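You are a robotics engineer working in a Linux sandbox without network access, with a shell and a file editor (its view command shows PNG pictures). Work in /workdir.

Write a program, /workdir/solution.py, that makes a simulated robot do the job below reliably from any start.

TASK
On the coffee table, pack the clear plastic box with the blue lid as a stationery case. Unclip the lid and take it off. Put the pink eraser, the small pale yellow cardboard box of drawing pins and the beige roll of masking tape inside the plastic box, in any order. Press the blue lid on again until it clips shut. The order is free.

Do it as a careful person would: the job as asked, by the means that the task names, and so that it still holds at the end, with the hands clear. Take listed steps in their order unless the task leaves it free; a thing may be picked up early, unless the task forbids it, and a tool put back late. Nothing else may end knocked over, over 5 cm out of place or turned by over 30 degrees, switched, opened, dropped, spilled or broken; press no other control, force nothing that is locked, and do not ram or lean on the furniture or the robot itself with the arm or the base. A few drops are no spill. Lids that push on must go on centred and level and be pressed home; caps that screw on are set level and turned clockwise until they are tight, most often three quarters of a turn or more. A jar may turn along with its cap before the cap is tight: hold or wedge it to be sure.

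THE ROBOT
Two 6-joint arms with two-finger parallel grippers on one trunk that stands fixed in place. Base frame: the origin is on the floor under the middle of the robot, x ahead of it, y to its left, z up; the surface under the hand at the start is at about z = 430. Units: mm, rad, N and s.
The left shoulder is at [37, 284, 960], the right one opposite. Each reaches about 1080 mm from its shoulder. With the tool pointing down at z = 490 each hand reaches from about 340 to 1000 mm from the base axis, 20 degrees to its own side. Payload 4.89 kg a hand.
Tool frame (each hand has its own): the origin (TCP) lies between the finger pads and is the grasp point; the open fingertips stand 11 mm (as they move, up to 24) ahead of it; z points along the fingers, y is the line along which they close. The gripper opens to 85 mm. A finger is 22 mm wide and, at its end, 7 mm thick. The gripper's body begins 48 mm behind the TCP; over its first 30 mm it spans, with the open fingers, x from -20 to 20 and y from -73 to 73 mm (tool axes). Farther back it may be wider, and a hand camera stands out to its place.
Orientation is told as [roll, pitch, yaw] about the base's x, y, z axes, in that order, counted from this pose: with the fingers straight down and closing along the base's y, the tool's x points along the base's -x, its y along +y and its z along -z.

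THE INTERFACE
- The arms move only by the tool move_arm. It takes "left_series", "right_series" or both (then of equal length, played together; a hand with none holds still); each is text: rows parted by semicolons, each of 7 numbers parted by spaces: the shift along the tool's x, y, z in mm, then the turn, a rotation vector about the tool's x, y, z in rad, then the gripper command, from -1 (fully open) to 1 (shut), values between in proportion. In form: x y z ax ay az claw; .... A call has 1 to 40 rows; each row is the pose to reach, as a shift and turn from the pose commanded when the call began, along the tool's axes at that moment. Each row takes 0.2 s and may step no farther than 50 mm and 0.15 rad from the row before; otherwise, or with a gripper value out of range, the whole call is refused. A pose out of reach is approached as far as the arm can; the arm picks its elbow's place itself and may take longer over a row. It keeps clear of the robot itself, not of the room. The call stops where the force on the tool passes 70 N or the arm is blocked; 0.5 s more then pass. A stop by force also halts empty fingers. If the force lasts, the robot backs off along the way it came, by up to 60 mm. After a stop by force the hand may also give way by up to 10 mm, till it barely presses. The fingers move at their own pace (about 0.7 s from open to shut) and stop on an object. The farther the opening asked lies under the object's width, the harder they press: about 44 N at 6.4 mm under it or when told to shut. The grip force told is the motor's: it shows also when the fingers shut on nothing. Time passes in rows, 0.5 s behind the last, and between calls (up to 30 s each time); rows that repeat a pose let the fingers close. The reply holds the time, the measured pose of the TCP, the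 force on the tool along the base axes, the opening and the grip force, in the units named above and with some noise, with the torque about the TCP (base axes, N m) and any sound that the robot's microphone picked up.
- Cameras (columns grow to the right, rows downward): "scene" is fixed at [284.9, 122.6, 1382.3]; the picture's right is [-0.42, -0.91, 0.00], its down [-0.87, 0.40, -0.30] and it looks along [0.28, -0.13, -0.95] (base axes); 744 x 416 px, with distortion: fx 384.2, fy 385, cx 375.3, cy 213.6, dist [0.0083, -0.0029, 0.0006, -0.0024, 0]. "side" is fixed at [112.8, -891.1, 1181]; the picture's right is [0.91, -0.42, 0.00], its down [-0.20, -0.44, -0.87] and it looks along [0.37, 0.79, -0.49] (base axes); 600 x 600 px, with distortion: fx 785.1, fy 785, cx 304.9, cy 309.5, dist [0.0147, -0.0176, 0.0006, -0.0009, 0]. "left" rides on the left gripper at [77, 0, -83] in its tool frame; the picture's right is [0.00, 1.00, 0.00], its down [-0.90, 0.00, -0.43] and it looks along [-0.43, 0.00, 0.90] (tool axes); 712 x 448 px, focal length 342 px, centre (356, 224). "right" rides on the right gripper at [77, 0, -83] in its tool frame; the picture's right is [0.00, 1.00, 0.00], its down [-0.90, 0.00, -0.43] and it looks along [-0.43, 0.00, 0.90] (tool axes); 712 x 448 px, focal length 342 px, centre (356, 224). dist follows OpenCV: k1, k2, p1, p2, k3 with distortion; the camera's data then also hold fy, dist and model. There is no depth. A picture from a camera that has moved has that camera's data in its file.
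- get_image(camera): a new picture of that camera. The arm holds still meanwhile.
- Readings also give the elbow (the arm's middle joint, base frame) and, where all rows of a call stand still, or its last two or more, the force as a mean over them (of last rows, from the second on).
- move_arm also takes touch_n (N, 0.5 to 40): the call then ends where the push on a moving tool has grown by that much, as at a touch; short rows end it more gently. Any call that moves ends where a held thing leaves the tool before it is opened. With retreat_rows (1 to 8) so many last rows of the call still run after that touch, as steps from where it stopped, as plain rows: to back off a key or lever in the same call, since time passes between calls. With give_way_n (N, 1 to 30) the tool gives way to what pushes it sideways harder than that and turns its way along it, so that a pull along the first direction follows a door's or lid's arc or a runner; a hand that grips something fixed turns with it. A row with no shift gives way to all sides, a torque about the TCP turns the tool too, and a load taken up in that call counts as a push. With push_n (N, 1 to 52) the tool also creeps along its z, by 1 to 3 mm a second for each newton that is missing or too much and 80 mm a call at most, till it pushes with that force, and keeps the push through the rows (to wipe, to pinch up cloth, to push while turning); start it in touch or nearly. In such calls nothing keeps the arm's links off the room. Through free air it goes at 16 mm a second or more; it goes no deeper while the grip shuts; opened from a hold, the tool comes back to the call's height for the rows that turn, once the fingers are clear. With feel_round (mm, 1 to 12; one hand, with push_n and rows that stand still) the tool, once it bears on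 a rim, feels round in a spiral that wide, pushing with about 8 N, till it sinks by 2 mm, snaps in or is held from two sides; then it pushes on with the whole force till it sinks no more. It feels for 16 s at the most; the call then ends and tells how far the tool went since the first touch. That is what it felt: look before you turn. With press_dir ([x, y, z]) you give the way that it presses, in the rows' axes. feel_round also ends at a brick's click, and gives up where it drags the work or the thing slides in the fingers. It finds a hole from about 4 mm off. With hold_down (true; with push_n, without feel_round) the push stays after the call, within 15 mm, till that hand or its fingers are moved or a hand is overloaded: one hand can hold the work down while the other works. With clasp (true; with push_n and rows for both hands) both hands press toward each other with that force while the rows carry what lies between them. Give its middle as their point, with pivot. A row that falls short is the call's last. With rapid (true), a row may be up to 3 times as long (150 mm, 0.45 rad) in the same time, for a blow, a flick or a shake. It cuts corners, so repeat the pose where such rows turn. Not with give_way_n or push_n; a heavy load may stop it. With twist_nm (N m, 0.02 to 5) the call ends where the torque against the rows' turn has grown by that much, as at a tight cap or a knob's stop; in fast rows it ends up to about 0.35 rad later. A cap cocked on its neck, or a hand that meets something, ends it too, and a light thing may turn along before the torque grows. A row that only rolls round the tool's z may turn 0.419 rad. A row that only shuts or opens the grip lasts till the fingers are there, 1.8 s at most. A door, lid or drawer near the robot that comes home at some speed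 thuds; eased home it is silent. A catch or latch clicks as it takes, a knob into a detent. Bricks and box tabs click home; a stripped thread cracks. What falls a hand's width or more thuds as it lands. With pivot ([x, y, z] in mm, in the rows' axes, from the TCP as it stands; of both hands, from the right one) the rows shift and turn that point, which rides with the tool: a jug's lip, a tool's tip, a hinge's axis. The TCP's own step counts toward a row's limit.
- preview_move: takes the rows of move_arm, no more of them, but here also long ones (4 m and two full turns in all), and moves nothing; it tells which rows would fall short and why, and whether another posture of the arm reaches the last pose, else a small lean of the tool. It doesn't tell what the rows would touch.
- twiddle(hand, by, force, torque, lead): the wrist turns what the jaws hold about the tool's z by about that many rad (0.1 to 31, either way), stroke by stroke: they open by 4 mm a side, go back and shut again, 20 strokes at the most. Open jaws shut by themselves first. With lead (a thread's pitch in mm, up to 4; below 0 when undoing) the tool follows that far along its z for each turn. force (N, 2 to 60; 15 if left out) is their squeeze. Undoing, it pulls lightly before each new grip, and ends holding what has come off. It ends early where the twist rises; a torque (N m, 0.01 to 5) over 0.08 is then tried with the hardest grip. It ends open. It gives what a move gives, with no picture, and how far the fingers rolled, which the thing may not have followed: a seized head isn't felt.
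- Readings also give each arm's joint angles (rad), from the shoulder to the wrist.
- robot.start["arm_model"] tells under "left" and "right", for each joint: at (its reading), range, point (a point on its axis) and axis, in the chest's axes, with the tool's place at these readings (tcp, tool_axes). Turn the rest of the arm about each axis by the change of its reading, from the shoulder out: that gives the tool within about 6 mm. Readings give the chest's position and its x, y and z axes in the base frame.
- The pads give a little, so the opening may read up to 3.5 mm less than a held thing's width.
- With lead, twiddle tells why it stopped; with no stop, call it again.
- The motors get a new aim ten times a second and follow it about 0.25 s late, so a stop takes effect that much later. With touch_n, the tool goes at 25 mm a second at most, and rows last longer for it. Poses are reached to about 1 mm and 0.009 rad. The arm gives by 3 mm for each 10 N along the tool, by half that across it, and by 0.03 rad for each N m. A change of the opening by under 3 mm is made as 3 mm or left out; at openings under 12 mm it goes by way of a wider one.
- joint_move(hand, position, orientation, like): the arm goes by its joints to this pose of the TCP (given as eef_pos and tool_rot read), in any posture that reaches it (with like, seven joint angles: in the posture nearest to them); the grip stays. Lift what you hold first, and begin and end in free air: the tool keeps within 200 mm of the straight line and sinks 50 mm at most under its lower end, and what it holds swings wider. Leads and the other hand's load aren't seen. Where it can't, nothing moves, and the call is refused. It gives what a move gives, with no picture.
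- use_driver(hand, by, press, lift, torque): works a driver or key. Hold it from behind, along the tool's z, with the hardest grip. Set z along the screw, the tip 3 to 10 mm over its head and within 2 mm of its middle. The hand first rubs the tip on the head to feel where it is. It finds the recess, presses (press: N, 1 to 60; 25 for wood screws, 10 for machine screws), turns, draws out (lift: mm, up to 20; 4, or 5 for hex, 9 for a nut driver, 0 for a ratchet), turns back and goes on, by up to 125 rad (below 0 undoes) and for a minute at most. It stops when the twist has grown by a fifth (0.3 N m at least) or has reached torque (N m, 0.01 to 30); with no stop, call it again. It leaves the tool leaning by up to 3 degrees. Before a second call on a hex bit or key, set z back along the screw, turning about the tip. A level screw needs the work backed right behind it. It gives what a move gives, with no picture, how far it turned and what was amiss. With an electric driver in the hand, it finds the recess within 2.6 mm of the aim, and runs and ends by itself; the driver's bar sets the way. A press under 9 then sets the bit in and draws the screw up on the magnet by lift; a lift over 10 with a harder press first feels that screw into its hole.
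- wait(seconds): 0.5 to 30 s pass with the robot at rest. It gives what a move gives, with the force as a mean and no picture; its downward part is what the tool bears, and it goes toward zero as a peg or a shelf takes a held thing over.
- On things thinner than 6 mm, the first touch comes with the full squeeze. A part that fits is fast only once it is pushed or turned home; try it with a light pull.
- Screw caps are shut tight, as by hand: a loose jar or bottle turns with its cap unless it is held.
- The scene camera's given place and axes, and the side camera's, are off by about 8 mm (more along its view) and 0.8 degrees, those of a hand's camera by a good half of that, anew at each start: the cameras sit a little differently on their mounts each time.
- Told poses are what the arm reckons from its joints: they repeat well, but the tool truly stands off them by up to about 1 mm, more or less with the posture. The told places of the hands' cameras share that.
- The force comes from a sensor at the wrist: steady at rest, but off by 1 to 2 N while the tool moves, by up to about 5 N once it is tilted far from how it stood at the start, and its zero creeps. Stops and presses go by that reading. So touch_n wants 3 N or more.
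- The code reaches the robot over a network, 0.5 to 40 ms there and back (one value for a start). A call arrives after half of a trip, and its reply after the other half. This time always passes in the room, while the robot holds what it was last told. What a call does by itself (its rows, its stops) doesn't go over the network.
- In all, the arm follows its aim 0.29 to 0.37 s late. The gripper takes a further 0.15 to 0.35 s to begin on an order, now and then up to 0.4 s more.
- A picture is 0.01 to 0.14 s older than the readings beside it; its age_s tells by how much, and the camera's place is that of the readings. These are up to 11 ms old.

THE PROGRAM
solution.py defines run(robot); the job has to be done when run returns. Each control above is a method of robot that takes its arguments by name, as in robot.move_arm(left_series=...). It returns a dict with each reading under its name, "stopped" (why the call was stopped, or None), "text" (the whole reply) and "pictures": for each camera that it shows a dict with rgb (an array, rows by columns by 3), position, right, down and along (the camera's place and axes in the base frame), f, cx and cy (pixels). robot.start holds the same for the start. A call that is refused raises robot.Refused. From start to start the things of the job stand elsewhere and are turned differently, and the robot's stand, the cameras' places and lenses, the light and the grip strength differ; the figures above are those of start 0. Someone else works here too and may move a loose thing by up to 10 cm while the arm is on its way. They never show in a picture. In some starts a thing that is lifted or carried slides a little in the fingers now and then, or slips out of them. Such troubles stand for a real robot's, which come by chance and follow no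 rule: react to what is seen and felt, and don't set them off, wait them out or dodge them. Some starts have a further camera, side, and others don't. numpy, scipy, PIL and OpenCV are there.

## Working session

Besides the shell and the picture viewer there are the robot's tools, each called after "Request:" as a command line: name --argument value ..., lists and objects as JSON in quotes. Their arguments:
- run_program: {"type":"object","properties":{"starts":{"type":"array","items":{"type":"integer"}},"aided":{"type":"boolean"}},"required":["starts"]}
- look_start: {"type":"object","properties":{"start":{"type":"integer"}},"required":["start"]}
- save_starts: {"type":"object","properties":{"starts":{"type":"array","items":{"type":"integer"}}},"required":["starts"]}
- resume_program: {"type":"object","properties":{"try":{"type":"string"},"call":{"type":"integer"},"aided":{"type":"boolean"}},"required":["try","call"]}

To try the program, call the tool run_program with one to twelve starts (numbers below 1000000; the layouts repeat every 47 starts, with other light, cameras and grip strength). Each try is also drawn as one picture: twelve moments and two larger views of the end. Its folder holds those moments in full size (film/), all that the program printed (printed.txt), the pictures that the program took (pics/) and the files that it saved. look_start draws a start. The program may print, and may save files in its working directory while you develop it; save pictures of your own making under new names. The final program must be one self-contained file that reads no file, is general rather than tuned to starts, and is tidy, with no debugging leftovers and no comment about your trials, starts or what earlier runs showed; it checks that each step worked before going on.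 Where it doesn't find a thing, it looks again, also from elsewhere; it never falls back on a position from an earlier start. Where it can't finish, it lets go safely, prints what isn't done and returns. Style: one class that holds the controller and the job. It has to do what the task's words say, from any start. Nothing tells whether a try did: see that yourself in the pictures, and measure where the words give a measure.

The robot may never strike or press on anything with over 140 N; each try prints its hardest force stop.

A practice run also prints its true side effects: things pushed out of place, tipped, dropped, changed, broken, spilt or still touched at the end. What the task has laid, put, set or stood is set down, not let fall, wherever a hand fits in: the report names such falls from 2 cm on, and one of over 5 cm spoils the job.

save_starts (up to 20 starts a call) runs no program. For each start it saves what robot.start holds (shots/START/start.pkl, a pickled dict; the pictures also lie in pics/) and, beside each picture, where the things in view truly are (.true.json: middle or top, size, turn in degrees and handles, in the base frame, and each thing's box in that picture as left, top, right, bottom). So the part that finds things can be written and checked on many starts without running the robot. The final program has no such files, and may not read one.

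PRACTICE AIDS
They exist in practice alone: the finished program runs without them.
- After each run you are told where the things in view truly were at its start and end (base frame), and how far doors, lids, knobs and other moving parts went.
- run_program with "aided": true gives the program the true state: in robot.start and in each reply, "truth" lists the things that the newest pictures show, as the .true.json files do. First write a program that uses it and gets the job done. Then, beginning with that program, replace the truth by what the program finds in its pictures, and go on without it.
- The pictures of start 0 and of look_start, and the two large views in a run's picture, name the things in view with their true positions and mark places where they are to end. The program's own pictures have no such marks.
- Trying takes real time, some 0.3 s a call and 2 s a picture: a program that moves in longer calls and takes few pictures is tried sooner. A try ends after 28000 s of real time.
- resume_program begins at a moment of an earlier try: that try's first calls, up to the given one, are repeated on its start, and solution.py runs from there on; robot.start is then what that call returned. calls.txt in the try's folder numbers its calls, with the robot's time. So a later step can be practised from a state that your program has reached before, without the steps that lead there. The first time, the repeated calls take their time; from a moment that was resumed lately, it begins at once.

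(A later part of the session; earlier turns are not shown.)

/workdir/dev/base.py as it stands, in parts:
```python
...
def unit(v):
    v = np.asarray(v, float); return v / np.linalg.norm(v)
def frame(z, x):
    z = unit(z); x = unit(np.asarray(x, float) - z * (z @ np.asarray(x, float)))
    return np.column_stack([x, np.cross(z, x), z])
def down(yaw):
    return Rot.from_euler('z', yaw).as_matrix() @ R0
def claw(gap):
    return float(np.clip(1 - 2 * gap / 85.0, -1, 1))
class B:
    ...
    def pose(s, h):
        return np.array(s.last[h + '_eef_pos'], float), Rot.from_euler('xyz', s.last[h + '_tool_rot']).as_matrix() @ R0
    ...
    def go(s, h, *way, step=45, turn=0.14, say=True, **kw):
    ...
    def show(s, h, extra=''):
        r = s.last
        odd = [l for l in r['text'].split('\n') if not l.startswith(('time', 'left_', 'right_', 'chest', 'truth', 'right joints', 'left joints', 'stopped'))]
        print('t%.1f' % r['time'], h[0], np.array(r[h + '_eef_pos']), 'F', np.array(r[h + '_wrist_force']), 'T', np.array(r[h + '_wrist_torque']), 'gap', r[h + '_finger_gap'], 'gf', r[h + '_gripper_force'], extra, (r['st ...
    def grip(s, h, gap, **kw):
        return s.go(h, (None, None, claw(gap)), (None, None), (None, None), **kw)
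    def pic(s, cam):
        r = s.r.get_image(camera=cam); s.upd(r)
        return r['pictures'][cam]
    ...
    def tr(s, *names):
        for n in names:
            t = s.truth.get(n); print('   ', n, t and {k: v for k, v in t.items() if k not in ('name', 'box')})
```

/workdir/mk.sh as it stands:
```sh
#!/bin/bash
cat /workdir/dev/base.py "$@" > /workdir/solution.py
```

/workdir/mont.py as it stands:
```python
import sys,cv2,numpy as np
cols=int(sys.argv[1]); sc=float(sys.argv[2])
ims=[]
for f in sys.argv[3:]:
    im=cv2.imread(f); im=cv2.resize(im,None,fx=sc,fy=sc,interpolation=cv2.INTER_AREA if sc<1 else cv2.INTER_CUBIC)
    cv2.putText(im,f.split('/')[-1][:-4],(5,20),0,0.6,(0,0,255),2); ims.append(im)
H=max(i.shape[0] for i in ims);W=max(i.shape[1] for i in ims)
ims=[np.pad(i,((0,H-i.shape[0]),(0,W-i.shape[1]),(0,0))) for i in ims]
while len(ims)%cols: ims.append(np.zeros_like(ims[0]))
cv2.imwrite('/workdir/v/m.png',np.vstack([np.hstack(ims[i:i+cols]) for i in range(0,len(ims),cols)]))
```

Request:
run_program --starts '[3]' --aided true

```text
start 3: the program ran to its end; ended at 15 s after 13 calls; force stops 0; side effects: none; picture: runs/006_start3/film.png
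truly, at the start (base frame, mm): food box middle [806.0, -82.0, 460.0], turned -135.0 degrees; pink eraser middle [646.0, -153.0, 435.0], turned 128.0 degrees; drawing pin box middle [707.0, -249.0, 440.0], turned 97.0 degrees; masking tape roll middle [681.0, 173.0, 439.0], turned -45.0 degrees; lid middle [806.0, -82.0, 489.0], turned -135.0 degrees
truly, at the end (base frame, mm): food box middle [805.0, -80.0, 460.0], turned -135.0 degrees; pink eraser middle [646.0, -153.0, 435.0], turned 128.0 degrees; drawing pin box middle [707.0, -249.0, 440.0], turned 97.0 degrees; masking tape roll middle [681.0, 173.0, 439.0], turned -45.0 degrees; lid middle [805.0, -80.0, 489.0], turned -135.0 degrees; frosted candle glass middle [1027.0, -384.0, 472.0], turned -135.0 degrees; glass jar with ribbon middle [1102.0, -338.0, 521.0], turned -160.0 degrees; hearth-side table leaf middle [664.0, -354.0, 298.0], turned to -0.0 degrees (shut 0.0, open 90.0); tied bunch of tulips middle [1102.0, -338.0, 678.0], turned -135.0 degrees; round silver tray middle [1137.0, -345.0, 441.0], turned -135.0 degrees; marble coaster middle [1215.0, -302.0, 446.0], turned -111.0 degrees; marble coaster middle [1215.0, -302.0, 438.0], turned -115.0 degrees
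truly, parts that move: hearth-side table leaf turns from 0 (shut) to 90 (open) degrees: -0 at the start, -0 to -0 on the way, -0 at the end
{'name': 'lid', 'centre': [806.0, -82.0, 489.0], 'size': [170.0, 98.0, 17.0], 'yaw': -135.0, 'tilt': 0, 'foot_top_z': [481.0, 498.0]}
t2.9 r [ 833.6 -110.1  538.8] F [0.  0.4 0. ] T [-0.05  0.    0.02] gap 35.6 gf 0.1 err [-0.68  0.18 -0.4 ] rot 0.005  
t4.1 r [ 833.6 -110.6  519.2] F [-0.2  0.3  0.7] T [-0.05 -0.01  0.03] gap 35.6 gf 0.2 err [-0.68 -0.32  0.  ] rot 0.004  
t6.0 r [ 833.6 -110.5  519.4] F [-0.2  0.7  1.4] T [-0.09 -0.01  0.03] gap 11.9 gf 37.0 err [-0.68 -0.22  0.2 ] rot 0.004  
    lid {'centre': [804.0, -80.0, 489.0], 'size': [170.0, 98.0, 17.0], 'yaw': -135.0, 'tilt': 0, 'foot_top_z': [481.0, 498.0]}
    food box {'centre': [804.0, -80.0, 460.0], 'size': [162.0, 90.0, 61.0], 'yaw': -135.0, 'tilt': 0, 'foot_top_z': [430.0, 491.0]}
t8.2 r [ 833.9 -110.5  549.1] F [ 0.   0.8 -1.1] T [-0.14 -0.01  0.02] gap 11.9 gf 36.6 err [-0.38 -0.22 -0.1 ] rot 0.005  
t9.7 r [ 833.9 -110.5  549.2] F [ 0.   0.9 -1.4] T [-0.17 -0.02  0.01] gap 11.9 gf 36.4   
    lid {'centre': [805.0, -80.0, 519.0], 'size': [170.0, 98.0, 17.0], 'yaw': -135.0, 'tilt': 0, 'foot_top_z': [510.0, 527.0]}
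    food box {'centre': [805.0, -80.0, 489.0], 'size': [162.0, 90.0, 61.0], 'yaw': -135.0, 'tilt': 0, 'foot_top_z': [459.0, 520.0]}
t12.0 r [ 834.2 -110.3  519.8] F [-0.3  0.4  0.2] T [-0.09 -0.07  0.01] gap 11.9 gf 36.7 err [-0.08 -0.02  0.6 ] rot 0.003  
t13.8 r [ 833.9 -110.3  519. ] F [-0.6  0.6  0.4] T [-0.07 -0.07  0.  ] gap 36.5 gf 0.0 err [-0.38 -0.02 -0.2 ] rot 0.003  
t14.8 r [ 834.1 -110.3  549.3] F [-0.2  0.7 -0.3] T [-0.1  -0.01 -0.01] gap 36.5 gf 0.1 err [-0.18 -0.02  0.1 ] rot 0.003  
    lid {'centre': [805.0, -80.0, 489.0], 'size': [170.0, 98.0, 17.0], 'yaw': -135.0, 'tilt': 0, 'foot_top_z': [481.0, 498.0]}
    food box {'centre': [805.0, -80.0, 460.0], 'size': [162.0, 90.0, 61.0], 'yaw': -135.0, 'tilt': 0, 'foot_top_z': [430.0, 491.0]}
```

```bash
cd /workdir; cat > lay.py <<'E'
import json,pickle,glob,numpy as np
def truth(s):
    th={}
    for f in glob.glob(f'/workdir/shots/{s}/pics/*.true.json'):
        for t in json.load(open(f))['things']:
            if 'centre' in t: th[t['name']]=t
    return th
def start(s): return pickle.load(open(f'/workdir/shots/{s}/start.pkl','rb'))
if __name__=='__main__':
    import cv2
    im=np.full((900,1400,3),255,np.uint8)
    def px(u,v): return (int(800-v*1.5),int(500-u*1.5))
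    def rect(u,v,a,l,w,col):
        e=np.array([np.cos(a),np.sin(a)]);f=np.array([-e[1],e[0]])
        P=[px(*(np.array([u,v])+i*e*l/2+j*f*w/2)) for i,j in((1,1),(1,-1),(-1,-1),(-1,1))]
        cv2.polylines(im,[np.array(P)],True,col,1)
    rect(0,0,0,170,98,(255,0,0))
    cv2.circle(im,px(48,-420),int(166*1.5),(100,100,100),1)
    for s in range(47):
        th=truth(s); b=th['food box']; a=np.radians(b['yaw']+180); c=np.array(b['centre'][:2])
        u=np.array([np.cos(a),np.sin(a)]); v=np.array([-u[1],u[0]])
        for n,col in(('pink eraser',(200,0,200)),('drawing pin box',(0,150,150)),('masking tape roll',(0,0,0))):
            t=th[n]; d=np.array(t['centre'][:2])-c
            if n[0]=='m': cv2.circle(im,px(d@u,d@v),39,col,1)
            else: rect(d@u,d@v,np.radians(t['yaw'])-a,*t['size'][:2],col)
            cv2.putText(im,str(s),(px(d@u,d@v)[0]-8,px(d@u,d@v)[1]+4),0,0.4,col,1)
    cv2.imwrite('v/lay.png',im)
E
python3 lay.py; python3 - <<'E'
import sys; sys.path.insert(0,'/workdir')
from lay import *
for s in (0,1,6,12,34):
    m=start(s)['arm_model']
    for h in m:
        P=np.array(m[h]['point']); print(s,h,P[0],[round(float(np.linalg.norm(P[i+1]-P[i])),1) for i in range(6)],np.round(np.linalg.norm(P[6]-m[h]['tcp']),1), m[h]['range'][1], m[h]['axis'][0])
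print(truth(0)['tied bunch of tulips'])
E
```

```text
0 left [ 60. 420.   0.] [138.0, 0.0, 444.7, 392.0, 126.9, 141.5] 142.0 [-1.65806, 1.95477] [0.0, 0.0, -1.0]
0 right [  60. -420.    0.] [138.0, 0.0, 444.8, 392.0, 127.0, 141.4] 142.0 [-1.65806, 1.95477] [0.0, 0.0, 1.0]
1 left [ 60. 420.   0.] [138.0, 0.0, 444.7, 392.0, 127.0, 141.5] 142.1 [-1.65806, 1.95477] [0.0, 0.0, -1.0]
1 right [  60. -420.    0.] [138.0, 0.0, 444.8, 392.0, 127.0, 141.4] 142.0 [-1.65806, 1.95477] [0.0, 0.0, 1.0]
6 left [ 60. 420.   0.] [138.0, 0.0, 444.7, 392.0, 127.0, 141.4] 142.0 [-1.65806, 1.95477] [0.0, 0.0, -1.0]
6 right [  60. -420.    0.] [138.0, 0.0, 444.7, 391.9, 126.9, 141.4] 142.1 [-1.65806, 1.95477] [0.0, 0.0, 1.0]
12 left [ 60. 420.   0.] [138.1, 0.0, 444.8, 392.0, 127.0, 141.4] 142.1 [-1.65806, 1.95477] [0.0, 0.0, -1.0]
12 right [  60. -420.    0.] [138.0, 0.0, 444.7, 391.9, 127.0, 141.4] 142.1 [-1.65806, 1.95477] [0.0, 0.0, 1.0]
34 left [ 60. 420.   0.] [138.0, 0.0, 444.7, 392.0, 127.1, 141.4] 142.0 [-1.65806, 1.95477] [0.0, 0.0, -1.0]
34 right [  60. -420.    0.] [138.0, 0.0, 444.8, 392.0, 127.0, 141.4] 142.1 [-1.65806, 1.95477] [0.0, 0.0, 1.0]
{'name': 'tied bunch of tulips', 'centre': [940.0, -319.0, 678.0], 'size': [230.0, 220.0, 481.0], 'yaw': -135.0, 'tilt': 0, 'foot_top_z': [438.0, 919.0]}
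```

View /workdir/v/lay.png

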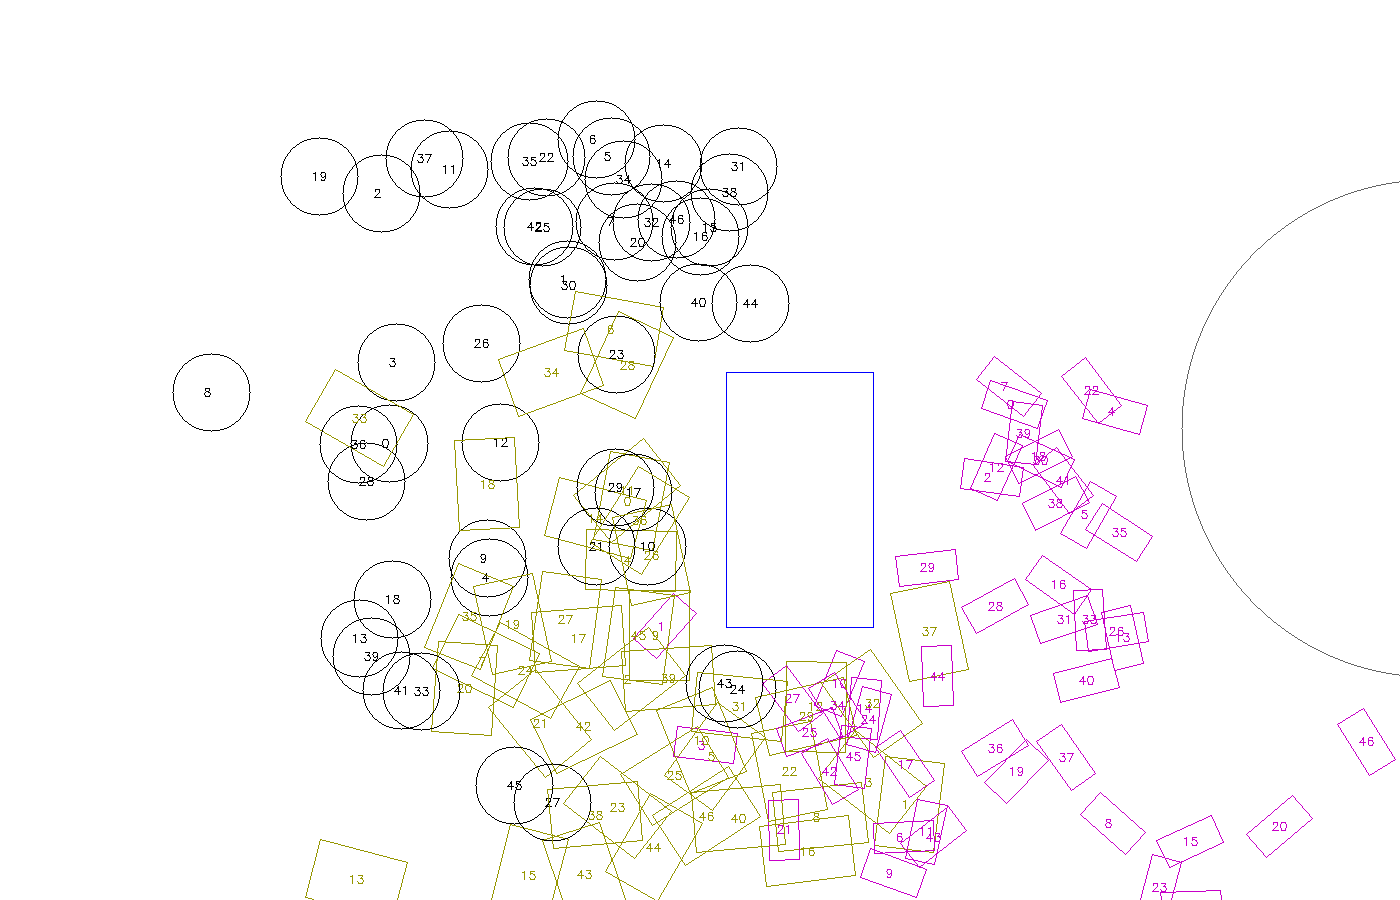

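```bash
cd /workdir; cat > kin.py <<'E'
import numpy as np
from scipy.spatial.transform import Rotation as Rot
def rotm(a,t):
    K=np.array([[0,-a[2],a[1]],[a[2],0,-a[0]],[-a[1],a[0],0]]); return np.eye(3)+np.sin(t)*K+(1-np.cos(t))*K@K
class Arm:
    J=[0,1,3,4,5,6]
    def __init__(s,st,h):
        m=st['arm_model'][h]; s.m=m; s.o=np.array(st['chest position'])
        s.at=np.array(m['at'])[s.J]; s.P=np.array(m['point'])[s.J]+s.o; s.A=np.array(m['axis'])[s.J]; s.A/=np.linalg.norm(s.A,axis=1)[:,None]
        s.rng=np.array(m['range'])[s.J]; s.tcp=np.array(m['tcp'])+s.o; s.R=np.array(m['tool_axes']).T
    def fk(s,q):
        R=np.eye(3);t=np.zeros(3);P=[];A=[]
        for i in range(6):
            p=R@s.P[i]+t;a=R@s.A[i];P.append(p);A.append(a)
            M=rotm(a,q[i]-s.at[i]);R=M@R;t=M@(t-p)+p
        return R@s.tcp+t,R@s.R,np.array(P),np.array(A)
    def ik(s,p,R,q):
        q=np.array(q,float)
        for it in range(60):
            t,S,P,A=s.fk(q)
            e=np.r_[(p-t)/300,Rot.from_matrix(R@S.T).as_rotvec()]
            if np.linalg.norm(e)<1e-4: return q,True
            J=np.vstack([np.cross(A,t-P).T/300,A.T])
            d=J.T@np.linalg.solve(J@J.T+1e-4*np.eye(6),e); q+=d*min(1,0.3/np.abs(d).max())
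            q[2]=max(q[2],0.02)
        return q,False
E
cat > k1.py <<'E'
from lay import *; from kin import *
exec(open('dev/base.py').read())
st=start(0); R_=Arm(st,'right'); L_=Arm(st,'left')
for s in (0,1,2,5,8,9,12,29,30,34,36,46):
    b=truth(s)['food box']; a=np.radians(b['yaw']+180); c=np.array(b['centre']); u=np.array([np.cos(a),np.sin(a),0]); v=np.cross(Z,u)
    print(s,c,b['yaw'])
    for tl in (55,68):
        t=np.radians(tl); R=frame(u*np.sin(t)-Z*np.cos(t),Z); p=c-u*55; p[2]=457
        for q0 in ([0.2,1.5,1.2,3.8,1.2,3.0],[0.2,1.2,1.9,0.9,-1.2,0]):
            q,ok=R_.ik(p,R,q0); _,_,P,A=R_.fk(q)
            print('   ',tl,ok,q,'w1 uvz',np.array([(P[3]-c)@u,(P[3]-c)@v,P[3][2]]).round(),'w2',np.array([(P[4]-c)@u,(P[4]-c)@v,P[4][2]]).round())
print(R_.rng)
E
python3 k1.py
```

```text
0 [644. -63. 460.] -135.0
    55 True [0.11 1.69 1.62 4.15 1.03 2.71] w1 uvz [-385.  -57.  521.] w2 [-305.   42.  521.]
    55 True [ 0.11  1.34  1.61  0.65 -1.03 -0.43] w1 uvz [-281. -141.  670.] w2 [-201.  -42.  670.]
    68 True [0.06 1.84 1.46 4.38 0.91 2.82] w1 uvz [-399.  -64.  459.] w2 [-315.   31.  459.]
    68 True [ 0.06  1.41  1.67  1.02 -0.91 -0.32] w1 uvz [-328. -127.  636.] w2 [-244.  -31.  636.]
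1 [662. -40. 460.] -180.0
    55 True [0.57 1.69 1.42 3.99 2.03 3.49] w1 uvz [-239. -142.  519.] w2 [-307.  -34.  519.]
    55 True [ 0.57  1.39  1.38  0.5  -2.02  0.35] w1 uvz [-131.  -73.  673.] w2 [-199.   34.  673.]
    68 True [0.59 1.84 1.24 4.19 2.12 3.39] w1 uvz [-245. -130.  458.] w2 [-316.  -25.  458.]
    68 True [ 0.59  1.44  1.44  0.85 -2.12  0.25] w1 uvz [-172.  -81.  638.] w2 [-243.   25.  637.]
2 [622. -85. 460.] -135.0
    55 True [0.06 1.71 1.69 4.21 0.99 2.67] w1 uvz [-389.  -49.  523.] w2 [-304.   46.  523.]
    55 True [ 0.06  1.34  1.69  0.7  -0.99 -0.47] w1 uvz [-287. -140.  669.] w2 [-202.  -46.  669.]
    68 True [0.01 1.85 1.53 4.43 0.86 2.79] w1 uvz [-404.  -56.  460.] w2 [-315.   34.  460.]
    68 True [ 0.01  1.41  1.74  1.07 -0.86 -0.35] w1 uvz [-333. -125.  635.] w2 [-244.  -35.  635.]
5 [821. -97. 460.] -135.0
    55 True [0.02 1.7  1.2  3.7  0.97 2.64] w1 uvz [-392.  -43.  524.] w2 [-303.   48.  524.]
    55 True [ 0.02  1.51  1.    0.17 -0.96 -0.51] w1 uvz [-291. -140.  667.] w2 [-203.  -49.  667.]
    68 True [-0.02  1.86  1.01  3.92  0.84  2.77] w1 uvz [-406.  -52.  461.] w2 [-314.   36.  461.]
    68 True [-0.02  1.53  1.12  0.55 -0.84 -0.37] w1 uvz [-336. -125.  634.] w2 [-244.  -36.  634.]
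8 [863. -68. 460.] -135.0
    55 True [0.06 1.74 1.01 3.58 1.   2.67] w1 uvz [-389.  -50.  523.] w2 [-304.   45.  523.]
    55 True [ 0.06  1.6   0.75  0.03 -1.   -0.47] w1 uvz [-286. -140.  669.] w2 [-202.  -45.  669.]
    68 True [0.03 1.91 0.8  3.78 0.88 2.8 ] w1 uvz [-402.  -60.  460.] w2 [-315.   33.  460.]
    68 True [ 0.03  1.59  0.91  0.43 -0.88 -0.34] w1 uvz [-331. -126.  635.] w2 [-244.  -33.  635.]
9 [904.  33. 460.] -135.0
    55 True [0.2  1.88 0.61 3.36 1.1  2.78] w1 uvz [-377.  -71.  519.] w2 [-307.   35.  519.]
    55 False [ 0.2   1.81  0.22 -0.23 -1.1  -0.36] w1 uvz [-276. -137.  682.] w2 [-206.  -31.  682.]
    68 True [0.18 2.13 0.23 3.47 1.02 2.89] w1 uvz [-388.  -80.  458.] w2 [-316.   25.  458.]
    68 True [ 0.18  1.76  0.47  0.21 -1.02 -0.25] w1 uvz [-315. -130.  637.] w2 [-243.  -25.  637.]
12 [588. 136. 460.] -135.0
    55 True [0.56 1.7  1.4  4.05 1.39 3.01] w1 uvz [-339. -111.  514.] w2 [-310.   13.  514.]
    55 True [ 0.56  1.37  1.41  0.59 -1.39 -0.13] w1 uvz [-225. -137.  677.] w2 [-196.  -13.  677.]
    68 True [0.55 1.84 1.25 4.27 1.35 3.05] w1 uvz [-347. -114.  455.] w2 [-317.    9.  455.]
    68 True [ 0.55  1.42  1.5   0.95 -1.35 -0.09] w1 uvz [-272. -133.  640.] w2 [-242.   -9.  640.]
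29 [620. 175. 460.] -135.0
    55 True [0.59 1.71 1.25 3.92 1.41 3.03] w1 uvz [-335. -113.  514.] w2 [-310.   11.  514.]
    55 True [ 0.59  1.42  1.23  0.46 -1.41 -0.11] w1 uvz [-221. -136.  677.] w2 [-196.  -11.  677.]
    68 True [0.58 1.86 1.09 4.13 1.38 3.06] w1 uvz [-343. -117.  455.] w2 [-317.    8.  455.]
    68 True [ 0.58  1.46  1.33  0.82 -1.38 -0.08] w1 uvz [-268. -132.  640.] w2 [-242.   -8.  640.]
30 [787.  80. 460.] -135.0
    55 True [0.32 1.75 1.02 3.68 1.19 2.86] w1 uvz [-366.  -86.  517.] w2 [-308.   28.  517.]
    55 True [ 0.32  1.55  0.88  0.19 -1.19 -0.28] w1 uvz [-255. -141.  674.] w2 [-198.  -28.  674.]
    68 True [0.3  1.91 0.83 3.88 1.12 2.95] w1 uvz [-376.  -93.  457.] w2 [-316.   19.  457.]
    68 True [ 0.3   1.55  1.02  0.57 -1.12 -0.2 ] w1 uvz [-302. -132.  639.] w2 [-243.  -20.  639.]
34 [705. -38. 460.] -90.0
    55 True [-0.01  1.55  1.29  2.82  0.61  1.56] w1 uvz [-379.  101.  597.] w2 [-252.  100.  597.]
    55 False [-0.01  1.95  0.12 -1.09 -0.61 -1.59] w1 uvz [-381.  -95.  618.] w2 [-254.  -96.  618.]
    68 True [-0.05  1.63  1.21  2.72  0.39  1.44] w1 uvz [-401.  105.  560.] w2 [-275.   99.  560.]
    68 False [-0.05  2.33  0.02 -1.56 -0.39 -1.7 ] w1 uvz [-404.   61.  389.] w2 [-277.   55.  389.]
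36 [ 915. -120.  460.] -135.0
    55 True [-0.02  1.78  0.86  3.42  0.94  2.6 ] w1 uvz [-394.  -37.  525.] w2 [-303.   51.  525.]
    55 True [-0.02  1.75  0.4  -0.2  -0.94 -0.54] w1 uvz [-296. -139.  666.] w2 [-204.  -51.  666.]
    68 True [-0.05  1.97  0.61  3.61  0.81  2.75] w1 uvz [-408.  -47.  462.] w2 [-314.   38.  462.]
    68 True [-0.05  1.7   0.64  0.23 -0.81 -0.39] w1 uvz [-339. -124.  633.] w2 [-245.  -38.  633.]
46 [609. 185. 460.] -135.0
    55 True [0.62 1.71 1.25 3.92 1.43 3.04] w1 uvz [-332. -115.  514.] w2 [-310.   10.  514.]
    55 True [ 0.62  1.42  1.23  0.46 -1.43 -0.1 ] w1 uvz [-218. -135.  677.] w2 [-196.  -10.  677.]
    68 True [0.61 1.86 1.09 4.13 1.41 3.07] w1 uvz [-339. -118.  455.] w2 [-317.    7.  455.]
    68 True [ 0.61  1.46  1.33  0.82 -1.41 -0.07] w1 uvz [-264. -132.  640.] w2 [-242.   -7.  640.]
[[-2.97  2.97]
 [-1.66  1.95]
 [ 0.03  2.86]
 [-1.15  4.76]
 [-2.97  2.97]
 [-3.05  3.05]]
```

```bash
cd /workdir; cat > dev/e4.py <<'E'
def run(robot):
    b = B(robot)
    t = b.truth['lid']; c = np.array(t['centre']); print(t)
    u = unit([1, 1, 0]); v = np.cross(Z, u); c[2] = 0
    h = 'right'
    a = np.radians(62)
    R = frame(u * np.sin(a) - Z * np.cos(a), Z)
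    tip = c - u * 44 + Z * 450
    p = tip - R[:, 2] * 14
    b.go(h, (c - u * 160 + Z * 650, down(np.radians(-100))), (c - u * 160 + Z * 620, frame(-Z, u)), (p - R[:, 2] * 80, R))
    b.pic(h)
    b.go(h, (p, R), step=8, touch_n=6)
    b.pic(h); b.tr('lid', 'food box')
    b.grip(h, 0)
    b.pic(h); b.pic('side'); b.tr('lid', 'food box')
    h = 'left'
    R = frame(-Z, u)
    q = c + v * 42.8 - u * 25; q[2] = 495 + 24.2
    b.go(h, (q + Z * 150 + v * 50, down(np.radians(-90)), claw(30)), (q + Z * 100, R), (q + Z * 20, R))
    b.go(h, (q, R), (q, R), step=10)
    b.grip(h, 0)
    b.pic(h); b.pic('side'); b.tr('lid', 'food box')
    for i in range(1, 16):
        b.go(h, (q + Z * 2 * i, R), step=1)
        b.show('right')
        if i % 3 == 0:
            b.pic('side'); b.tr('lid', 'food box')
E
./mk.sh dev/e4.py
```

```text
(no output)
```

Request:
run_program --starts '[0]' --aided true

```text
start 0: the program ran to its end; ended at 37 s after 32 calls; force stops 0; side effects: food box is still touched; food box/cap is still touched; picture: runs/007_start0/film.png
truly, at the start (base frame, mm): food box middle [644.0, -63.0, 460.0], turned -135.0 degrees; pink eraser middle [790.0, -119.0, 435.0], turned 116.0 degrees; drawing pin box middle [564.0, 16.0, 440.0], turned -146.0 degrees; masking tape roll middle [477.0, 157.0, 439.0], turned -19.0 degrees; tied bunch of tulips middle [940.0, -319.0, 678.0], turned -135.0 degrees; frosted candle glass middle [866.0, -365.0, 472.0], turned -135.0 degrees; glass jar with ribbon middle [940.0, -319.0, 521.0], turned -160.0 degrees; lid middle [644.0, -63.0, 489.0], turned -135.0 degrees; hearth-side leaf support middle [734.0, -214.0, 395.0], slid to 0.0 (shut 0.0, open 150.0); round silver tray middle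 [975.0, -326.0, 441.0], turned -135.0 degrees; hearth-side table leaf middle [629.0, -319.0, 298.0], turned to -0.0 degrees (shut 0.0, open 90.0); marble coaster middle [1053.0, -283.0, 462.0], turned -103.0 degrees
truly, at the end (base frame, mm): food box middle [644.0, -62.0, 460.0], turned -135.0 degrees; pink eraser middle [790.0, -119.0, 435.0], turned 116.0 degrees; drawing pin box middle [564.0, 16.0, 440.0], turned -146.0 degrees; masking tape roll middle [477.0, 157.0, 439.0], turned -19.0 degrees; lid middle [644.0, -63.0, 519.0], turned -135.0 degrees; hearth-side leaf support middle [734.0, -214.0, 395.0], slid to 0.0 (shut 0.0, open 150.0); hearth-side table leaf middle [629.0, -319.0, 298.0], turned to -0.0 degrees (shut 0.0, open 90.0); frosted candle glass middle [866.0, -365.0, 472.0], turned -135.0 degrees; glass jar with ribbon middle [940.0, -319.0, 521.0], turned -160.0 degrees; round silver tray middle [975.0, -326.0, 441.0], turned -135.0 degrees
truly, parts that move: hearth-side leaf support slides from 0 (shut) to 150 (open) mm: 0 at the start, 0 to 0 on the way, 0 at the end; hearth-side table leaf turns from 0 (shut) to 90 (open) degrees: -0 at the start, -0 to -0 on the way, -0 at the end
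0.18] gap 77.9 gf 43.4   
t29.8 l [596.1 -50.7 535.1] F [ 0.1 -0.2 -0.6] T [0.03 0.02 0.  ] gap 12.2 gf 44.1 err [ 0.04 -0.29 -0.1 ] rot 0.002  
t29.8 r [ 604.3 -103.4  456.8] F [-2.7 -1.4  0. ] T [ 0.08 -0.2  -0.17] gap 77.9 gf 43.3   
t30.9 l [596.  -50.7 537.1] F [-0.2  0.  -0.5] T [ 0.   -0.01  0.  ] gap 12.2 gf 44.1 err [-0.06 -0.29 -0.1 ] rot 0.002  
t30.9 r [ 604.3 -103.4  456.8] F [-3.1 -1.5  0. ] T [ 0.04 -0.22 -0.19] gap 77.9 gf 42.9   
    lid {'centre': [645.0, -63.0, 507.0], 'size': [170.0, 98.0, 17.0], 'yaw': -135.0, 'tilt': 1, 'foot_top_z': [498.0, 517.0]}
    food box {'centre': [644.0, -62.0, 460.0], 'size': [162.0, 90.0, 61.0], 'yaw': -135.0, 'tilt': 0, 'foot_top_z': [430.0, 491.0]}
t31.9 l [596.1 -50.7 539.1] F [ 0.1 -0.2 -0.3] T [ 0.02  0.03 -0.01] gap 12.2 gf 43.7 err [ 0.04 -0.29 -0.1 ] rot 0.002  
t31.9 r [ 604.3 -103.4  456.8] F [-2.8 -1.1  0.2] T [ 0.08 -0.21 -0.23] gap 77.9 gf 43.8   
t33.0 l [596.1 -50.7 540.9] F [ 0.1  0.  -0.8] T [0.   0.02 0.  ] gap 12.2 gf 43.3 err [ 0.04 -0.29 -0.3 ] rot 0.002  
t33.0 r [ 604.3 -103.4  456.8] F [-2.9 -1.2  0.4] T [ 0.03 -0.22 -0.2 ] gap 77.9 gf 43.2   
t34.1 l [596.2 -50.7 543.1] F [-0.1  0.  -0.5] T [0. 0. 0.] gap 12.2 gf 43.9 err [ 0.14 -0.29 -0.1 ] rot 0.002  
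t34.1 r [ 604.3 -103.4  456.8] F [-2.4 -1.5 -0.2] T [ 0.06 -0.19 -0.18] gap 77.9 gf 43.5   
    lid {'centre': [645.0, -63.0, 513.0], 'size': [170.0, 98.0, 17.0], 'yaw': -135.0, 'tilt': 1, 'foot_top_z': [504.0, 523.0]}
    food box {'centre': [644.0, -62.0, 460.0], 'size': [162.0, 90.0, 61.0], 'yaw': -135.0, 'tilt': 0, 'foot_top_z': [430.0, 491.0]}
t35.1 l [595.8 -50.6 544.9] F [ 0.3 -0.1 -0.6] T [ 0.01  0.07 -0.01] gap 12.2 gf 43.7 err [-0.26 -0.19 -0.3 ] rot 0.002  
t35.1 r [ 604.3 -103.4  456.8] F [-2.6 -1.3  0.2] T [ 0.12 -0.2  -0.17] gap 77.9 gf 43.5   
t36.2 l [596.  -50.6 546.9] F [ 0.  -0.3 -0.4] T [ 0.04  0.03 -0.01] gap 12.2 gf 43.6 err [-0.06 -0.19 -0.3 ] rot 0.002  
t36.2 r [ 604.3 -103.4  456.8] F [-2.6 -1.6  0.5] T [ 0.01 -0.19 -0.16] gap 77.9 gf 43.3   
t37.3 l [596.  -50.4 548.9] F [ 0.1 -0.5 -0.7] T [ 0.06  0.05 -0.02] gap 12.2 gf 44.2 err [-0.06  0.01 -0.3 ] rot 0.002  
t37.3 r [ 604.3 -103.4  456.8] F [-2.8 -1.4 -0.1] T [ 0.09 -0.23 -0.22] gap 77.9 gf 43.6   
    lid {'centre': [644.0, -63.0, 519.0], 'size': [170.0, 98.0, 17.0], 'yaw': -135.0, 'tilt': 1, 'foot_top_z': [510.0, 529.0]}
    food box {'centre': [644.0, -62.0, 460.0], 'size': [162.0, 90.0, 61.0], 'yaw': -135.0, 'tilt': 0, 'foot_top_z': [430.0, 491.0]}
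```

```bash
cd /workdir; head -40 runs/007_start0/printed.txt | cut -c1-190 | sed "s/'size': [^]]*], //"; ls runs/007_start0/pics | grep png | tr '\n' ' '; P=runs/007_start0/pics; python3 mont.py 3 0.9 $(ls $P/*right.png | tail -3) $(ls $P/*left.png | tail -1) $(ls $P/*side.png | sed -n '3p;$p')
```

```text
{'name': 'lid', 'centre': [644.0, -63.0, 489.0], 'yaw': -135.0, 'tilt': 0, 'foot_top_z': [481.0, 498.0]}
t6.0 r [ 554.2 -153.1  494.4] F [-2.6 -1.4  0.3] T [ 0.07 -0.19 -0.19] gap 85.1 gf 0.0 err [ 0.   -0.3   0.27] rot 0.005  
t9.9 r [ 604.3 -103.3  456.6] F [-2.6 -1.6  0.2] T [ 0.08 -0.2  -0.16] gap 85.1 gf 0.0 err [ 0.15 -0.45  0.03] rot 0.003  
    lid {'centre': [644.0, -63.0, 489.0], 'yaw': -135.0, 'tilt': 0, 'foot_top_z': [481.0, 498.0]}
    food box {'centre': [644.0, -63.0, 460.0], 'yaw': -135.0, 'tilt': 0, 'foot_top_z': [430.0, 491.0]}
t11.6 r [ 604.  -103.4  456.8] F [-2.8 -1.3  0.7] T [ 0.02 -0.22 -0.16] gap 77.9 gf 43.6 err [-0.15 -0.55  0.23] rot 0.003  
    lid {'centre': [644.0, -62.0, 489.0], 'yaw': -135.0, 'tilt': 0, 'foot_top_z': [481.0, 498.0]}
    food box {'centre': [644.0, -62.0, 460.0], 'yaw': -135.0, 'tilt': 0, 'foot_top_z': [430.0, 491.0]}
t16.3 l [596.5 -50.6 539.1] F [ 0.1 -0.5 -0.1] T [0.08 0.01 0.02] gap 30.4 gf 0.1 err [ 0.44 -0.19 -0.1 ] rot 0.002  
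t17.6 l [595.9 -50.3 519.1] F [0.4 0.3 0.1] T [-0.03  0.04  0.  ] gap 30.4 gf 0.1 err [-0.16  0.11 -0.1 ] rot 0.003  
t19.4 l [595.9 -50.3 519. ] F [0.  0.3 0.3] T [ 0.07 -0.09 -0.01] gap 12.2 gf 43.5 err [-0.16  0.11 -0.2 ] rot 0.003  
    lid {'centre': [644.0, -62.0, 489.0], 'yaw': -135.0, 'tilt': 0, 'foot_top_z': [481.0, 498.0]}
    food box {'centre': [644.0, -62.0, 460.0], 'yaw': -135.0, 'tilt': 0, 'foot_top_z': [430.0, 491.0]}
t20.5 l [595.8 -50.2 519.7] F [ 0.4 -0.8 -4. ] T [ 0.16 -0.06  0.  ] gap 12.2 gf 44.0 err [-0.26  0.21 -1.5 ] rot 0.003  
t20.5 r [ 604.1 -103.1  457.4] F [-2.4 -1.4  3.9] T [ 0.08  0.03 -0.11] gap 77.9 gf 43.3   
t21.6 l [595.6 -50.2 520.6] F [ 1.4 -0.6 -5.1] T [0.12 0.08 0.03] gap 12.2 gf 44.0 err [-0.46  0.21 -2.6 ] rot 0.003  
t21.6 r [ 604.1 -103.   458.2] F [-3.8 -1.2  4.1] T [ 0.21 -0.26 -0.15] gap 77.9 gf 43.5   
t22.6 l [596.  -50.5 522. ] F [  0.   -1.7 -10. ] T [ 0.2  -0.13 -0.04] gap 12.2 gf 43.8 err [-0.06 -0.09 -3.2 ] rot 0.005  
t22.6 r [ 604.  -103.1  459.2] F [-2.7  0.   9.3] T [ 0.26  0.03 -0.15] gap 77.9 gf 43.6   
    lid {'centre': [644.0, -62.0, 492.0], 'yaw': -135.0, 'tilt': 1, 'foot_top_z': [483.0, 502.0]}
    food box {'centre': [644.0, -62.0, 463.0], 'yaw': -135.0, 'tilt': 1, 'foot_top_z': [432.0, 494.0]}
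t23.7 l [595.6 -50.5 523.3] F [  0.4  -2.  -12.5] T [ 0.19 -0.04 -0.02] gap 12.2 gf 43.5 err [-0.46 -0.09 -3.9 ] rot 0.006  
t23.7 r [ 604.1 -102.9  460.2] F [-2.9  0.2 11.4] T [ 0.41 -0.07 -0.15] gap 77.9 gf 43.5   
t25.7 l [596.1 -50.6 527.9] F [ 0.   0.3 -0.1] T [-0.05  0.01  0.02] gap 12.2 gf 43.6 err [ 0.04 -0.19 -1.3 ] rot 0.002  ['heard: pop']
t25.7 r [ 604.3 -103.4  456.8] F [-2.8 -1.2  0.3] T [ 0.03 -0.21 -0.17] gap 77.9 gf 43.6   ['heard: pop']
t27.6 l [595.9 -50.7 531.2] F [ 0.  -0.1 -0.4] T [0.01 0.02 0.  ] gap 12.2 gf 43.6 err [-0.16 -0.29  0.  ] rot 0.003  
t27.6 r [ 604.3 -103.4  456.8] F [-2.6 -1.2 -0.3] T [ 0.05 -0.21 -0.2 ] gap 77.9 gf 43.4   
    lid {'centre': [645.0, -63.0, 501.0], 'yaw': -135.0, 'tilt': 1, 'foot_top_z': [492.0, 511.0]}
    food box {'centre': [644.0, -62.0, 460.0], 'yaw': -135.0, 'tilt': 0, 'foot_top_z': [430.0, 491.0]}
t28.7 l [596.1 -50.8 533. ] F [-0.1 -0.2 -0.6] T [ 0.03 -0.01 -0.01] gap 12.2 gf 43.7 err [ 0.04 -0.39 -0.2 ] rot 0.002  
t28.7 r [ 604.4 -103.4  456.8] F [-2.5 -1.1  0.6] T [ 0.05 -0.19 -0.18] gap 77.9 gf 43.4   
t29.8 l [596.1 -50.7 535.1] F [ 0.1 -0.2 -0.6] T [0.03 0.02 0.  ] gap 12.2 gf 44.1 err [ 0.04 -0.29 -0.1 ] rot 0.002  
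t29.8 r [ 604.3 -103.4  456.8] F [-2.7 -1.4  0. ] T [ 0.08 -0.2  -0.17] gap 77.9 gf 43.3   
t30.9 l [596.  -50.7 537.1] F [-0.2  0.  -0.5] T [ 0.   -0.01  0.  ] gap 12.2 gf 44.1 err [-0.06 -0.29 -0.1 ] rot 0.002  
t30.9 r [ 604.3 -103.4  456.8] F [-3.1 -1.5  0. ] T [ 0.04 -0.22 -0.19] gap 77.9 gf 42.9   
    lid {'centre': [645.0, -63.0, 507.0], 'yaw': -135.0, 'tilt': 1, 'foot_top_z': [498.0, 517.0]}
    food box {'centre': [644.0, -62.0, 460.0], 'yaw': -135.0, 'tilt': 0, 'foot_top_z': [430.0, 491.0]}
t31.9 l [596.1 -50.7 539.1] F [ 0.1 -0.2 -0.3] T [ 0.02  0.03 -0.01] gap 12.2 gf 43.7 err [ 0.04 -0.29 -0.1 ] rot 0.002  
t31.9 r [ 604.3 -103.4  456.8] F [-2.8 -1.1  0.2] T [ 0.08 -0.21 -0.23] gap 77.9 gf 43.8   
t33.0 l [596.1 -50.7 540.9] F [ 0.1  0.  -0.8] T [0.   0.02 0.  ] gap 12.2 gf 43.3 err [ 0.04 -0.29 -0.3 ] rot 0.002  
000_left.png 000_right.png 000_scene.png 000_side.png 003_right.png 005_right.png 008_right.png 009_side.png 014_left.png 015_side.png 020_side.png 025_side.png 029_side.png 034_side.png 038_side.png 
```

View /workdir/v/m.png

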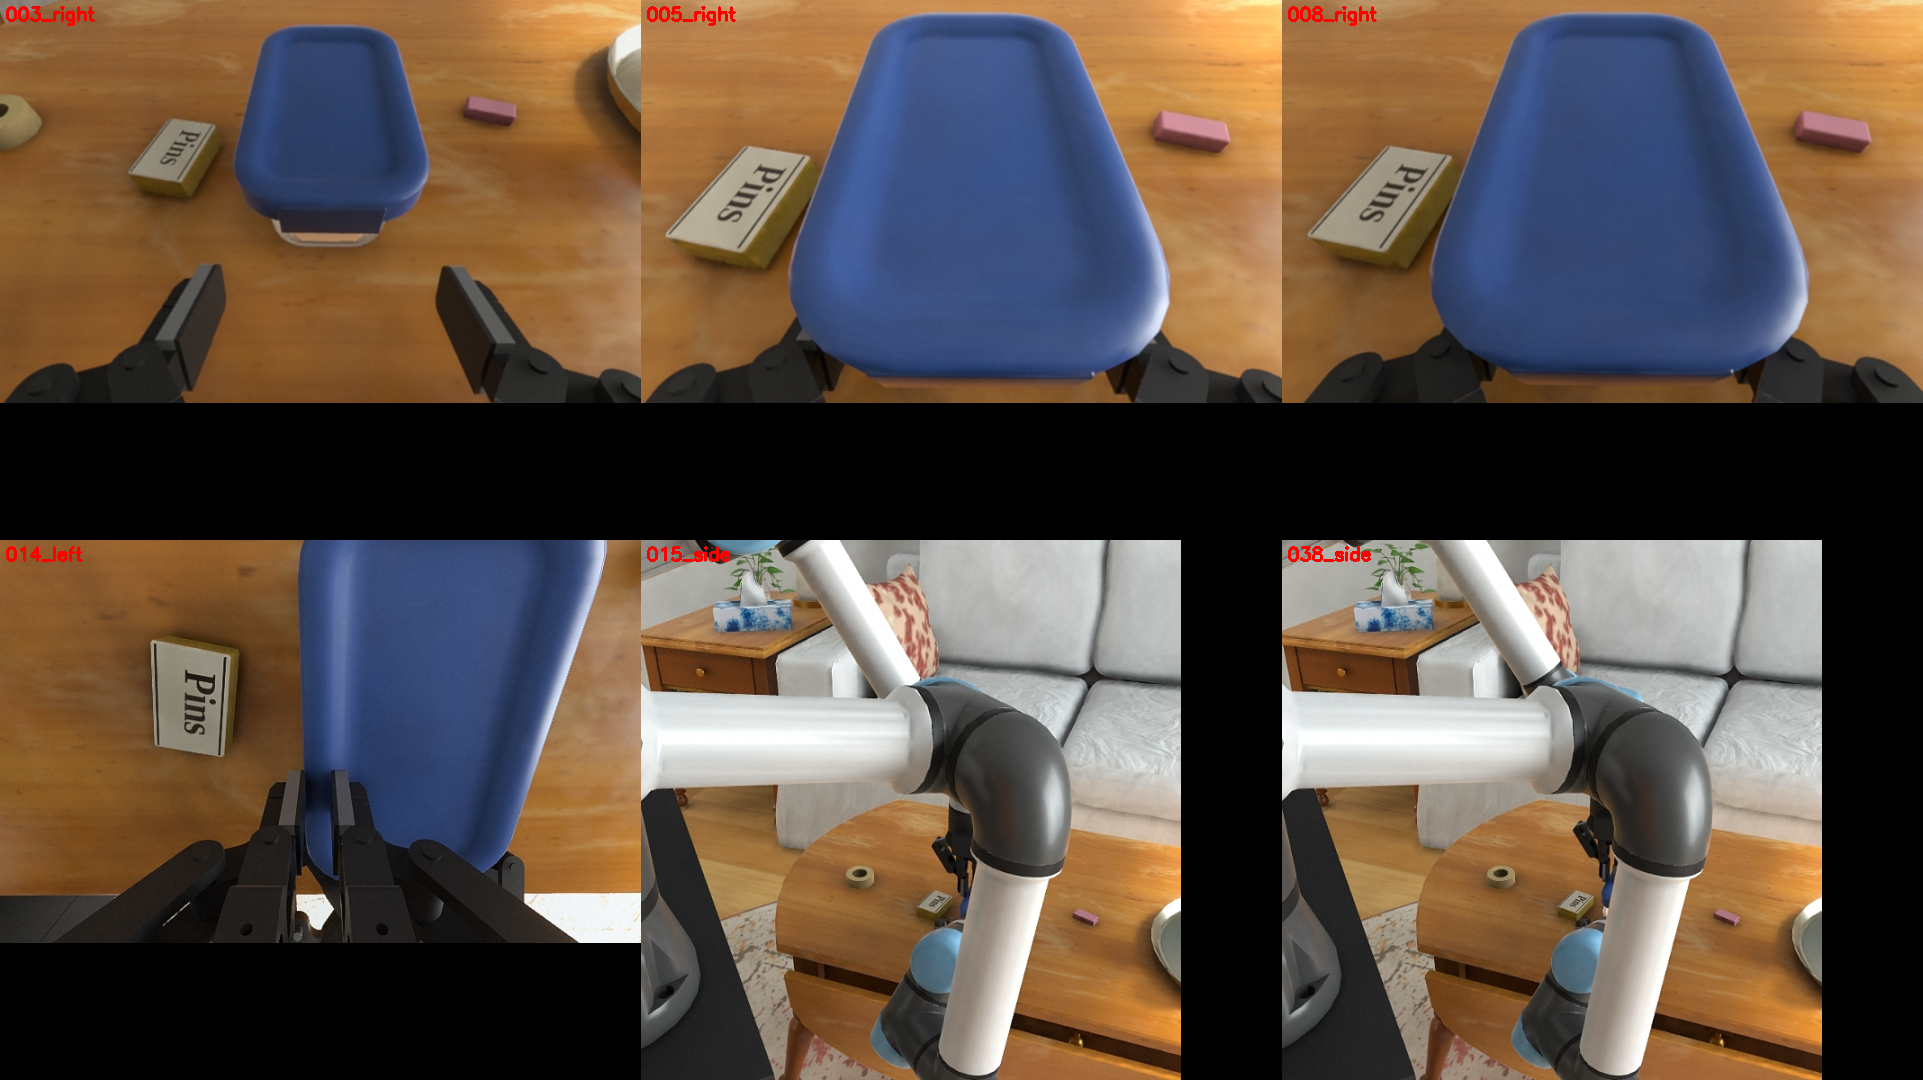

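```bash
cd /workdir; tail -3 runs/007_start0/calls.txt; cat > dev/e5.py <<'E'
def run(robot):
    b = B(robot)
    c = np.array([644, -62.5, 0]); u = unit([1, 1, 0]); v = np.cross(Z, u)
    h = 'left'; R = frame(-Z, u)
    q = c + v * 42.8 - u * 25; q[2] = 495 + 24.2
    off = v * 150 + u * 150
    b.go(h, (q + Z * 60, R), (q + Z * 60 + off, R), step=25)
    b.pic('left'); b.pic('right'); b.tr('lid')
    b.go(h, (q - Z * 35 + off, R), step=20)
    b.go(h, (q - Z * 56 + off, R), step=2, touch_n=3)
    b.pic('left'); b.tr('lid')
    low = b.pose(h)[0]
    b.grip(h, 30)
    b.go(h, (low + Z * 150, R))
    b.pic('left'); b.tr('lid')
    h = 'right'
    b.grip(h, 85)
    p, S = b.cmd[h]
    b.go(h, (p - S[:, 2] * 80, S), step=20)
    b.pic(h)
    b.go(h, (c - u * 30 + Z * 640, frame(-Z, u)))
    b.pic(h); b.pic('side'); b.pic('scene'); b.tr('lid', 'food box')
    b.go(h, (c + v * 20 + Z * 580, frame(-Z, -v)))
    b.pic(h)
    b.go(h, (c - u * 300 + Z * 700, None))
    h = 'left'
    b.go(h, (low + Z * 20, R))
    b.go(h, (low, R), (low, R), step=8)
    b.grip(h, 0)
    b.go(h, (low + Z * 100, R), step=20)
    b.go(h, (q + Z * 30, R), step=25)
    b.pic(h); b.pic('side'); b.tr('lid', 'food box')
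    b.go(h, (q - Z * 2, R), step=2, touch_n=4)
    b.pic('side'); b.tr('lid', 'food box')
    b.grip(h, 30)
    b.go(h, (q + Z * 30, R))
    b.pic('side'); b.tr('lid', 'food box')
    q = c + Z * 530
    b.go(h, (q + Z * 19, R, 1), (q + Z * 19, R), (q + Z * 19, R), (q + Z * 3, R))
    for z in np.arange(526, 506, -2):
        b.go(h, (c + Z * z, R), step=1)
    b.pic('side'); b.tr('lid', 'food box')
    b.go(h, (q + Z * 100, R))
    b.pic('side'); b.tr('lid', 'food box')
E
sed -i "s/if k not in ('name', 'box')/if k not in ('name', 'box', 'size')/" dev/base.py; ./mk.sh dev/e5.py
```

```text
30 36.2 s move_arm
31 37.3 s move_arm
32 37.3 s get_image
```

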